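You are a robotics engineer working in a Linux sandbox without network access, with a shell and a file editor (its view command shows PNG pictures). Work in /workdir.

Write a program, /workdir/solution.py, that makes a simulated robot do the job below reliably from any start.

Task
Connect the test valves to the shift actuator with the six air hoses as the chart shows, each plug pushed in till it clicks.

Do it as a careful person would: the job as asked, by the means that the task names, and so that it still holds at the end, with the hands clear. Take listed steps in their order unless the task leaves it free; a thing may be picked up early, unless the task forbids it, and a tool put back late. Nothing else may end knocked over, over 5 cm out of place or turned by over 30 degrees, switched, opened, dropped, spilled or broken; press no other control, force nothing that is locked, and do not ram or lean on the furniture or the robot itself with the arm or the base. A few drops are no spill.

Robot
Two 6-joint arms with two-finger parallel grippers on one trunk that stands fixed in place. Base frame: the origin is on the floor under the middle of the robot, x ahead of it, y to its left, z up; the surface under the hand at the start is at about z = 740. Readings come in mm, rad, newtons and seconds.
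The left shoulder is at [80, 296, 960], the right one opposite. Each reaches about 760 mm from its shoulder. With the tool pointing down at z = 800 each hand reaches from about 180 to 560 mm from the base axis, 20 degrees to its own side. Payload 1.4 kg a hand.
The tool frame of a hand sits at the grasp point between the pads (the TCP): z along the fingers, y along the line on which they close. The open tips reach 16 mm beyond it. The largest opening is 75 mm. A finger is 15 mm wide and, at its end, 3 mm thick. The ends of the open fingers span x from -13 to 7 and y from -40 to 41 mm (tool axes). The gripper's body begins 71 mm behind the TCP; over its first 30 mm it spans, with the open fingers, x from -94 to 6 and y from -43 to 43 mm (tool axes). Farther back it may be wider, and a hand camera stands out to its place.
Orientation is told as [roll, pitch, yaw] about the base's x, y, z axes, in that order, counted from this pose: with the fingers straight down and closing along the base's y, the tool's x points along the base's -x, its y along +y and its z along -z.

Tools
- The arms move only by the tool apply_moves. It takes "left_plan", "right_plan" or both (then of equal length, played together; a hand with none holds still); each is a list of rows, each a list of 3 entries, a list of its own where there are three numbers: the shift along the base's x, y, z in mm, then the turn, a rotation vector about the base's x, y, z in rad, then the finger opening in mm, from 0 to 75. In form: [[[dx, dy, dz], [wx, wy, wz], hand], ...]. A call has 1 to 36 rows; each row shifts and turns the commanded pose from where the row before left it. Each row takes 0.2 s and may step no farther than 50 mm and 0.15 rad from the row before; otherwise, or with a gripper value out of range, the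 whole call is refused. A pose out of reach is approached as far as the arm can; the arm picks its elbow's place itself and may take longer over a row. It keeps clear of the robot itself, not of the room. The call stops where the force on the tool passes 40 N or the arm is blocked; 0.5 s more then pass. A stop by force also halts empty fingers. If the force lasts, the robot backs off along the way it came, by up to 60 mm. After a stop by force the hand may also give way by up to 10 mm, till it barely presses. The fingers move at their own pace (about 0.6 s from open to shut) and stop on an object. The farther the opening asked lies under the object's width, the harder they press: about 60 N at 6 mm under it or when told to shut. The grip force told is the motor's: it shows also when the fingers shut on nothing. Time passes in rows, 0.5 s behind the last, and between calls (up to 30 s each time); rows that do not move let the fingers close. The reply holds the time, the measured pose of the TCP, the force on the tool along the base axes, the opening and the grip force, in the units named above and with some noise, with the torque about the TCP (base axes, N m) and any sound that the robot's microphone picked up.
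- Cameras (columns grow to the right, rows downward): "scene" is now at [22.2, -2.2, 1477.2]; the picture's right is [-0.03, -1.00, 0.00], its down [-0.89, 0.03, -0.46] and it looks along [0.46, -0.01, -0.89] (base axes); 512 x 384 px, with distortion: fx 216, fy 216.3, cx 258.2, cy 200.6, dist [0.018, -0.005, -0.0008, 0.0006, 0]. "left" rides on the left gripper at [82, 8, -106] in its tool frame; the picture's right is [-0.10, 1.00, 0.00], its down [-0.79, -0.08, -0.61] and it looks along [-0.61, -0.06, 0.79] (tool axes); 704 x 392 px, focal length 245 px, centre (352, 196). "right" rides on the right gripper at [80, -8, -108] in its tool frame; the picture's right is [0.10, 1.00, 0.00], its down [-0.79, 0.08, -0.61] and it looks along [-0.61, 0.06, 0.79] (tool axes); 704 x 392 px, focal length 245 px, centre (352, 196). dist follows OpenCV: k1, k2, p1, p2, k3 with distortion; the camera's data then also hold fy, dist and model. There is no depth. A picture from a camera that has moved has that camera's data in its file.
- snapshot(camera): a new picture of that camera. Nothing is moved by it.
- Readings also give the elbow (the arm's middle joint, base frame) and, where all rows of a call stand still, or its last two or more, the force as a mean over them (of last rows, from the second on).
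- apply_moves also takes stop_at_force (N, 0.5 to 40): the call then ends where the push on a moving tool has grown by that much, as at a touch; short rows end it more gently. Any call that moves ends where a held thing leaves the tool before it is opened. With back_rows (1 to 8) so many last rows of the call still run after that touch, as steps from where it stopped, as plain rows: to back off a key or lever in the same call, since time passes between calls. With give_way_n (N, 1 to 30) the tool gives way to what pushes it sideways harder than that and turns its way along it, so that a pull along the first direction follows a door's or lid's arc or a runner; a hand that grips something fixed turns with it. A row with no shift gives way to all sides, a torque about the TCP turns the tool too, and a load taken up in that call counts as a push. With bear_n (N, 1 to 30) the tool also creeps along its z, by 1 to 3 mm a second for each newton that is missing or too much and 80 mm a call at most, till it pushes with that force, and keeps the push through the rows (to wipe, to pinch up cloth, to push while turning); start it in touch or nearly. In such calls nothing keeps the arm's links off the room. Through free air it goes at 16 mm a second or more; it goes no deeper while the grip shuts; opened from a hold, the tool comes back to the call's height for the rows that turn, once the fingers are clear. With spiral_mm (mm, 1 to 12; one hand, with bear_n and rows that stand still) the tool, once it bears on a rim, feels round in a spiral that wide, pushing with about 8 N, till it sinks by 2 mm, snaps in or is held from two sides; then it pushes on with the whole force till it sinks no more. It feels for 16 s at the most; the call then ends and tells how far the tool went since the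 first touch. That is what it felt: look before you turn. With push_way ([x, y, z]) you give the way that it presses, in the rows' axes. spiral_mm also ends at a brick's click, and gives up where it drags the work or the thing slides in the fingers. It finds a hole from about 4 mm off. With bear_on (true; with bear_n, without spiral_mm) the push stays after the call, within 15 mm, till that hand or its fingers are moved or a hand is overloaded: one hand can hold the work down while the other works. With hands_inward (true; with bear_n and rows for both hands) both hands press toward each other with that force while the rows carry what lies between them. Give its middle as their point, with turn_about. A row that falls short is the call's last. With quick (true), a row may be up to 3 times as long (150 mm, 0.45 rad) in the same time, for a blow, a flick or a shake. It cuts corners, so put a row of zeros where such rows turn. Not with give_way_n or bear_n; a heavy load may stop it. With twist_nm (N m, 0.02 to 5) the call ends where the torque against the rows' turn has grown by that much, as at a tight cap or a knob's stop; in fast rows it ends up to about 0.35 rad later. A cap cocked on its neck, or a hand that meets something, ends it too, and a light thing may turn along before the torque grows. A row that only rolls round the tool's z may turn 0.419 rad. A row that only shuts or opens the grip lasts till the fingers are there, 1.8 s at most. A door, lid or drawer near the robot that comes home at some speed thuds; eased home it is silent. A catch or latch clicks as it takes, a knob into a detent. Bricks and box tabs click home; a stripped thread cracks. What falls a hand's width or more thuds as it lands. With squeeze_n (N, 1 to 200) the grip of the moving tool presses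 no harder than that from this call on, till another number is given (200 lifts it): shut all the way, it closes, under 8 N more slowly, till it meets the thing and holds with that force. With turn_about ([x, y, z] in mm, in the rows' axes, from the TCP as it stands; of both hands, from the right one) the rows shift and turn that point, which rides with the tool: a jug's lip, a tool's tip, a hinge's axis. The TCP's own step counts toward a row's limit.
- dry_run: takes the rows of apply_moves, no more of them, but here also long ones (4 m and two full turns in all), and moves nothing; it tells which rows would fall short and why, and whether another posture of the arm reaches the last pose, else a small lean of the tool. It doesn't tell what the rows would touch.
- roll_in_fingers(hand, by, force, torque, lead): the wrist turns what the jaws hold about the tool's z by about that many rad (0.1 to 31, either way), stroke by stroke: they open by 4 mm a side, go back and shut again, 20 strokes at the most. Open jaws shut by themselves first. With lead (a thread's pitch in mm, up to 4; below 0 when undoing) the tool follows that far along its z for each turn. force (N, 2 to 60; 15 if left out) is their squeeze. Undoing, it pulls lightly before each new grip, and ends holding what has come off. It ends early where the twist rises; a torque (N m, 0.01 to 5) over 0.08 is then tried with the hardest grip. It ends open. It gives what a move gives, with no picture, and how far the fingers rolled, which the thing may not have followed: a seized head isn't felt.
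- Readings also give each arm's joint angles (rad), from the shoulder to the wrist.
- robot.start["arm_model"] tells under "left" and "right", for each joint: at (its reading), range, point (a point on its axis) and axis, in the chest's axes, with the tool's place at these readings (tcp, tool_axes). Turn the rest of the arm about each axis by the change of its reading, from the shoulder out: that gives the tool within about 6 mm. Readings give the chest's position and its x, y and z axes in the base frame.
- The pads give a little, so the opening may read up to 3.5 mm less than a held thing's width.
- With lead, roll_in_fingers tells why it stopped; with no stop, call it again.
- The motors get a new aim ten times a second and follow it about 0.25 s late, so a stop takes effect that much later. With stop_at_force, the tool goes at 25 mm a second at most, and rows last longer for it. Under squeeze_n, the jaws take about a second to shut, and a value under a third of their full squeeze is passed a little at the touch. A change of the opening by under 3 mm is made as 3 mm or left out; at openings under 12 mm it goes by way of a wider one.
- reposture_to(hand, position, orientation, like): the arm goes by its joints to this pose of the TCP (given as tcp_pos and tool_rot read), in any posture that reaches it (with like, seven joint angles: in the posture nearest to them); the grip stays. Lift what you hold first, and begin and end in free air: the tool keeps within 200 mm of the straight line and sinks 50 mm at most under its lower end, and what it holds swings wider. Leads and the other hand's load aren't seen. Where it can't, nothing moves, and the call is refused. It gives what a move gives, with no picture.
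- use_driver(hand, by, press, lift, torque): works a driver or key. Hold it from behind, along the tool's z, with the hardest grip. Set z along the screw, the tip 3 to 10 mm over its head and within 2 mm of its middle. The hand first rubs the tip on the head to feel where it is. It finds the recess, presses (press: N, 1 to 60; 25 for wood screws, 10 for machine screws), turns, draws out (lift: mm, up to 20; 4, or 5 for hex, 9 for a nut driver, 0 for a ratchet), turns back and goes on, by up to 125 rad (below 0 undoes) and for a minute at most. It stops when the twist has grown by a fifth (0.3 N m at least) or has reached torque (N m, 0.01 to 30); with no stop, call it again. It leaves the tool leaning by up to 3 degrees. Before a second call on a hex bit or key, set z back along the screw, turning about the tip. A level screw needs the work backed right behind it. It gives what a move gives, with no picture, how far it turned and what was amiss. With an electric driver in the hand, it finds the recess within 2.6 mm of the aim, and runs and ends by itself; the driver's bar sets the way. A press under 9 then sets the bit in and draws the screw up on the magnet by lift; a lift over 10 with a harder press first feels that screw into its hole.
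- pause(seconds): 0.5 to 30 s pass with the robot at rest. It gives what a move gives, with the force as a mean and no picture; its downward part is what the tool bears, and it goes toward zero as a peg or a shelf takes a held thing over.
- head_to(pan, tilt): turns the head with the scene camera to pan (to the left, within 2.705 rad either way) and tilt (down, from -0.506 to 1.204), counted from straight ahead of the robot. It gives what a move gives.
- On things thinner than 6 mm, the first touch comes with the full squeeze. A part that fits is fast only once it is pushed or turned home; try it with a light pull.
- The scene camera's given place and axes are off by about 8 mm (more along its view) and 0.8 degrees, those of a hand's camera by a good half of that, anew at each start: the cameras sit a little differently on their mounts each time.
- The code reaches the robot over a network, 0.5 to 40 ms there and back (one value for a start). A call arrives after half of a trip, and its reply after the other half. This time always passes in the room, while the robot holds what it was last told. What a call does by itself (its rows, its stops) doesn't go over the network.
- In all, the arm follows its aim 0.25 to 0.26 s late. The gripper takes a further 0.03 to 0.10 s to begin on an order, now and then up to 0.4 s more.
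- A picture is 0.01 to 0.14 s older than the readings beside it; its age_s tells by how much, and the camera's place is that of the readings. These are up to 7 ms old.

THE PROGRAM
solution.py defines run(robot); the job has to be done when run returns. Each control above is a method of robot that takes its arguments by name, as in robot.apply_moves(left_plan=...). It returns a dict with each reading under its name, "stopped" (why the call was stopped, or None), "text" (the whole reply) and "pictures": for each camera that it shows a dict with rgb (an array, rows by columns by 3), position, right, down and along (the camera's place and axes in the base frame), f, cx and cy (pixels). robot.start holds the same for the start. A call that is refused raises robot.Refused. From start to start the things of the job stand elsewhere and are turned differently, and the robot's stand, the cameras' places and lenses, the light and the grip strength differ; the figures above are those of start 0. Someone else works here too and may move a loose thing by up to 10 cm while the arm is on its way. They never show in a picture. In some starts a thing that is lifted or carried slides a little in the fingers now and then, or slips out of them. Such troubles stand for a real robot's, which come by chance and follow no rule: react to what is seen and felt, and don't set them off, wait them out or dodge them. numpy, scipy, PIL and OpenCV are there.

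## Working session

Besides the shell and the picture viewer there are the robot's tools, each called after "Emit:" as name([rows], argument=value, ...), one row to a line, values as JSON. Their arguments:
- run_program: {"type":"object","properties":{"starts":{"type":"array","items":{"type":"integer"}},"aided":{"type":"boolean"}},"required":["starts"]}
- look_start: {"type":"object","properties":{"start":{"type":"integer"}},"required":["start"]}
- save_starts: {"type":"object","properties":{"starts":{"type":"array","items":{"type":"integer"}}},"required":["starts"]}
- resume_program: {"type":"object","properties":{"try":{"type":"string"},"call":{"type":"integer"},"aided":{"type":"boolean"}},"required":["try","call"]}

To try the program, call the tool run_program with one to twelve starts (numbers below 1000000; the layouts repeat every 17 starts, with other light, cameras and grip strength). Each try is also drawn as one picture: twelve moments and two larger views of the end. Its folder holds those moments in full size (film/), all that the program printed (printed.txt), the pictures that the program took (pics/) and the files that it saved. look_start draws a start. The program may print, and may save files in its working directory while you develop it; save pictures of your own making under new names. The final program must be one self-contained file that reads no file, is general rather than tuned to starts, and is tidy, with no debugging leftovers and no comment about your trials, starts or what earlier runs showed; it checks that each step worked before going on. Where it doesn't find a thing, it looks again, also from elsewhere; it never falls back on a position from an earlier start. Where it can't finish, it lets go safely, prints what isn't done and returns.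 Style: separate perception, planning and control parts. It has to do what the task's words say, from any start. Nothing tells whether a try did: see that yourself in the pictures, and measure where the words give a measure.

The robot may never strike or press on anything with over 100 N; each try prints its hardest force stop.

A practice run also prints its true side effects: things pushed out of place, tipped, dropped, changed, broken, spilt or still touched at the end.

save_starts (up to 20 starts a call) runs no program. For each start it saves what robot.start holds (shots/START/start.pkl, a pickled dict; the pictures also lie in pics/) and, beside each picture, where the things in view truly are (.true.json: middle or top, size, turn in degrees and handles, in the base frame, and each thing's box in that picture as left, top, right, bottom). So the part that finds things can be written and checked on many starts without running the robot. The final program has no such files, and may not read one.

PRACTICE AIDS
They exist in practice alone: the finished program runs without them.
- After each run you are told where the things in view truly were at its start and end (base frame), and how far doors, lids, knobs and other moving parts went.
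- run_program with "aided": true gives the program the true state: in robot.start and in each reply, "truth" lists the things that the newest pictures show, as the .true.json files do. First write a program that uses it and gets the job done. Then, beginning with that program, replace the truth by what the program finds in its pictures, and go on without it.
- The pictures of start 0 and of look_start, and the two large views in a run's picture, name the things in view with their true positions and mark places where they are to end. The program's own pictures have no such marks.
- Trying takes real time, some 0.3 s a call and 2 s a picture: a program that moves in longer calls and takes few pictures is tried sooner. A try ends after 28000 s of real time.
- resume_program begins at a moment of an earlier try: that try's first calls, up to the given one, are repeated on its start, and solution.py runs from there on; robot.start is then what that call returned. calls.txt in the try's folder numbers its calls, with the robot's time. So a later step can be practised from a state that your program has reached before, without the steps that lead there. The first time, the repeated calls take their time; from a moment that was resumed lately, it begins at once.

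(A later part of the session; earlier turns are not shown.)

View /workdir/v/m.png

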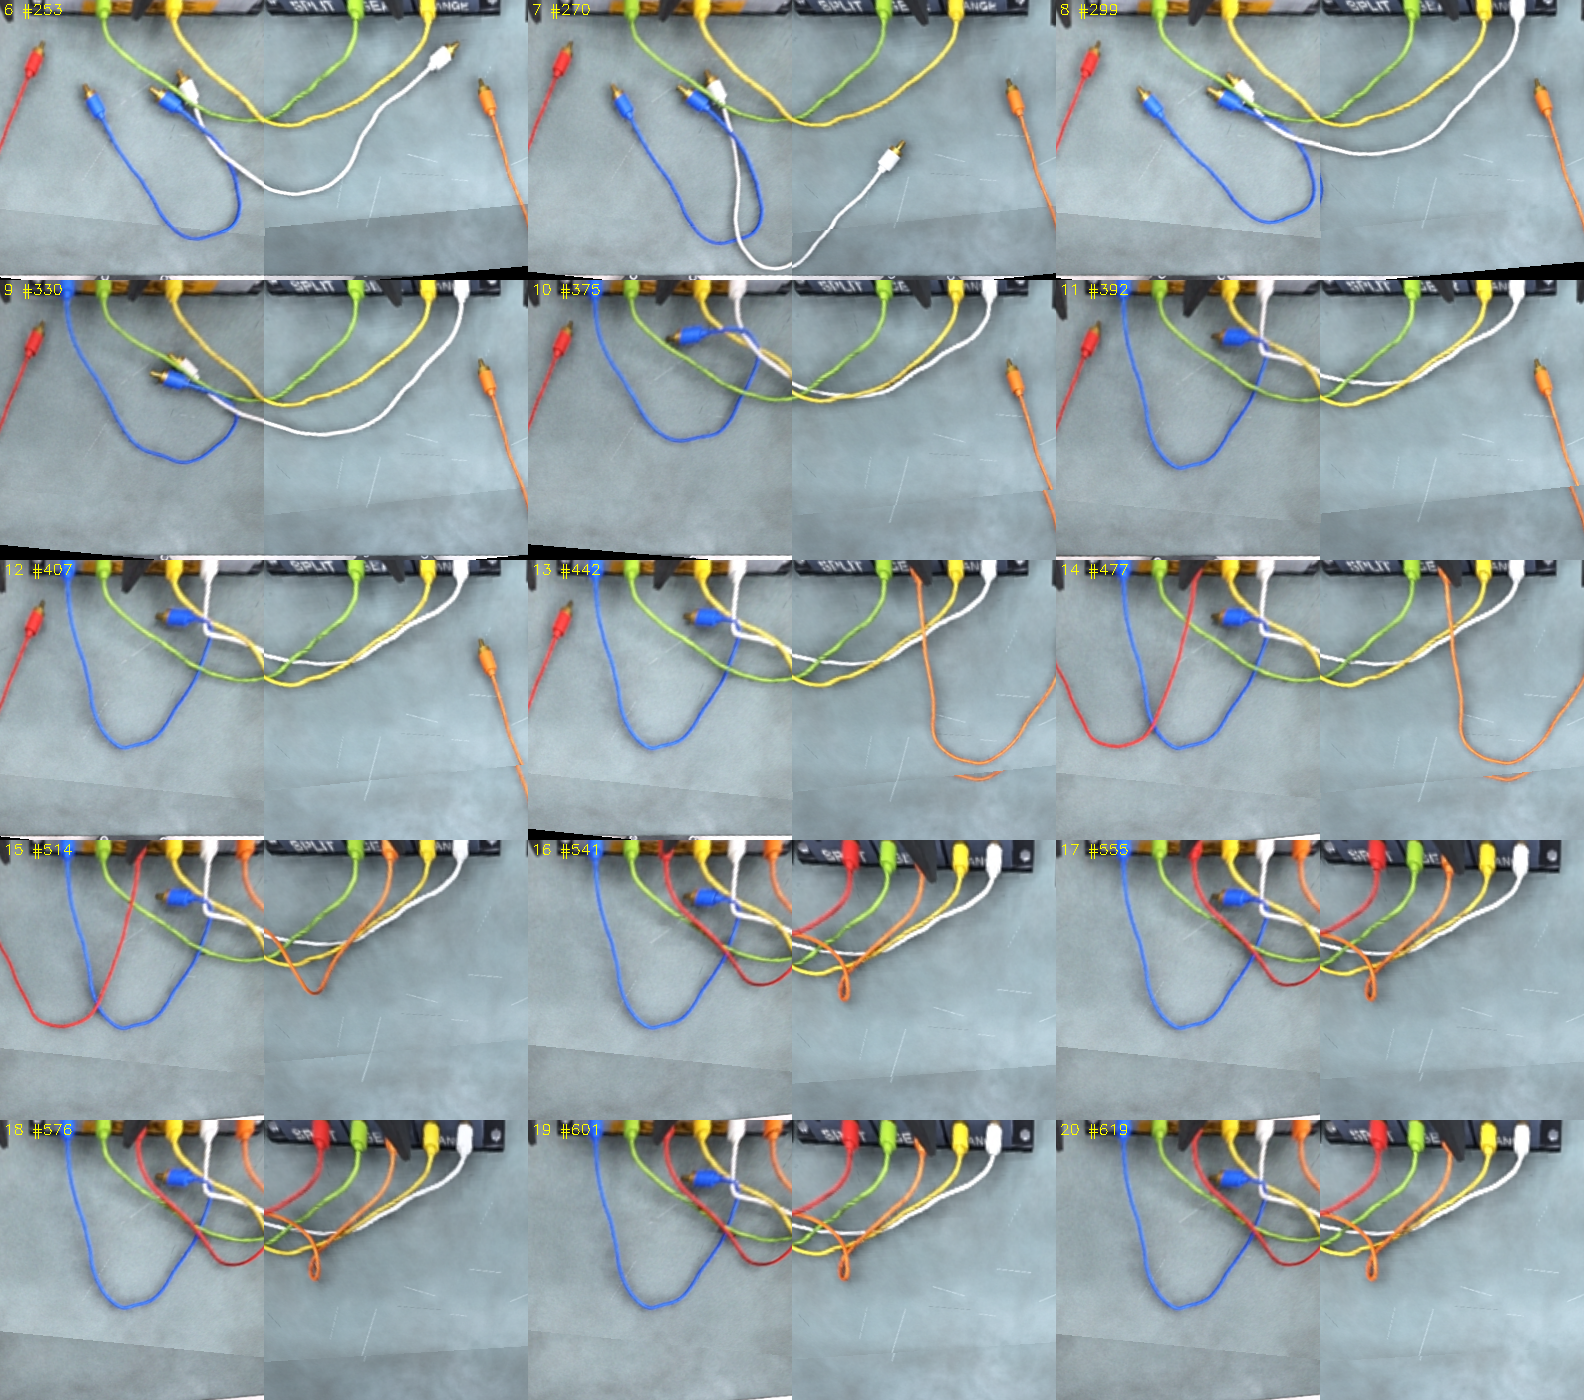

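View /workdir/v/e052a.png

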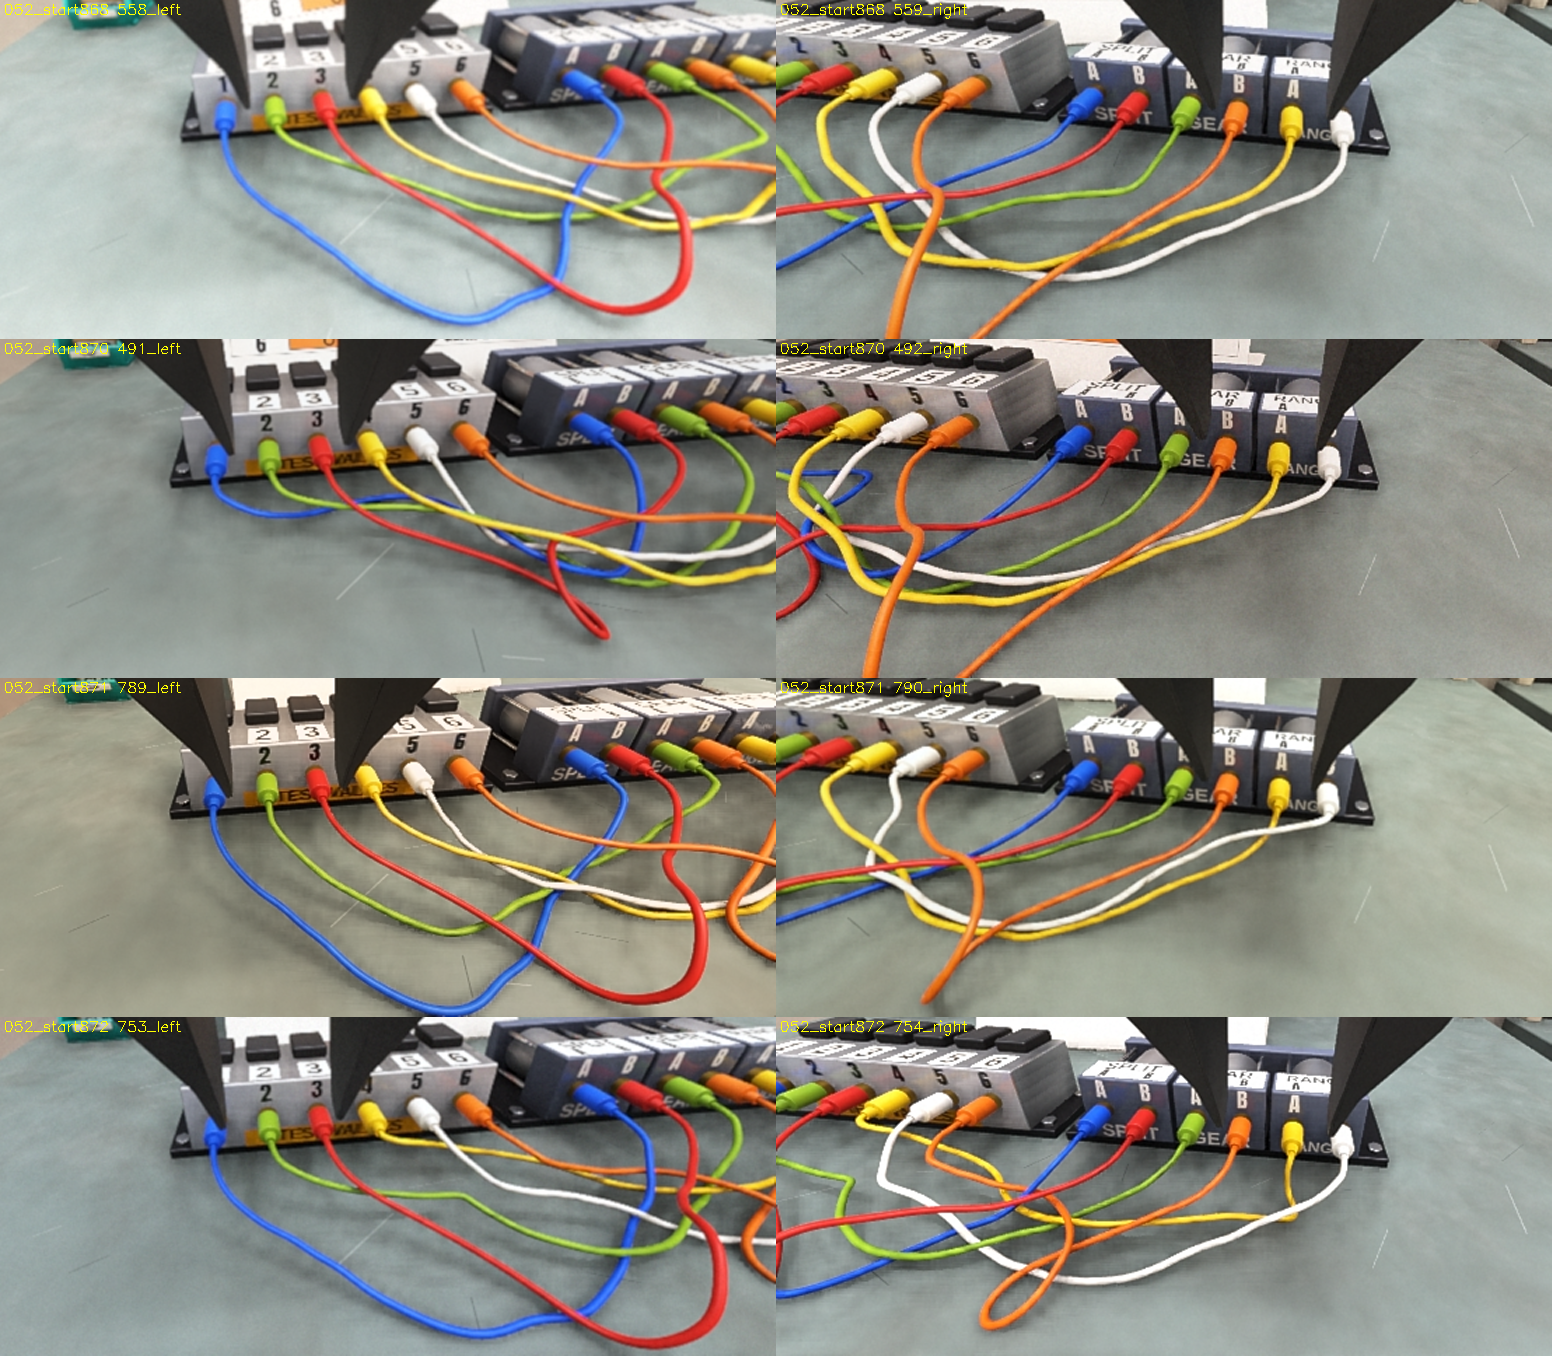

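```bash
cd /workdir && cp dev/src_050/*.py src/ && cp dev/solution_final_050.py solution.py && cmp solution.py runs/052_start881/solution.py && python -c "import solution; print(callable(solution.run))" && grep -c -E "#dev|open\(" solution.py
```

```text
True
0
```

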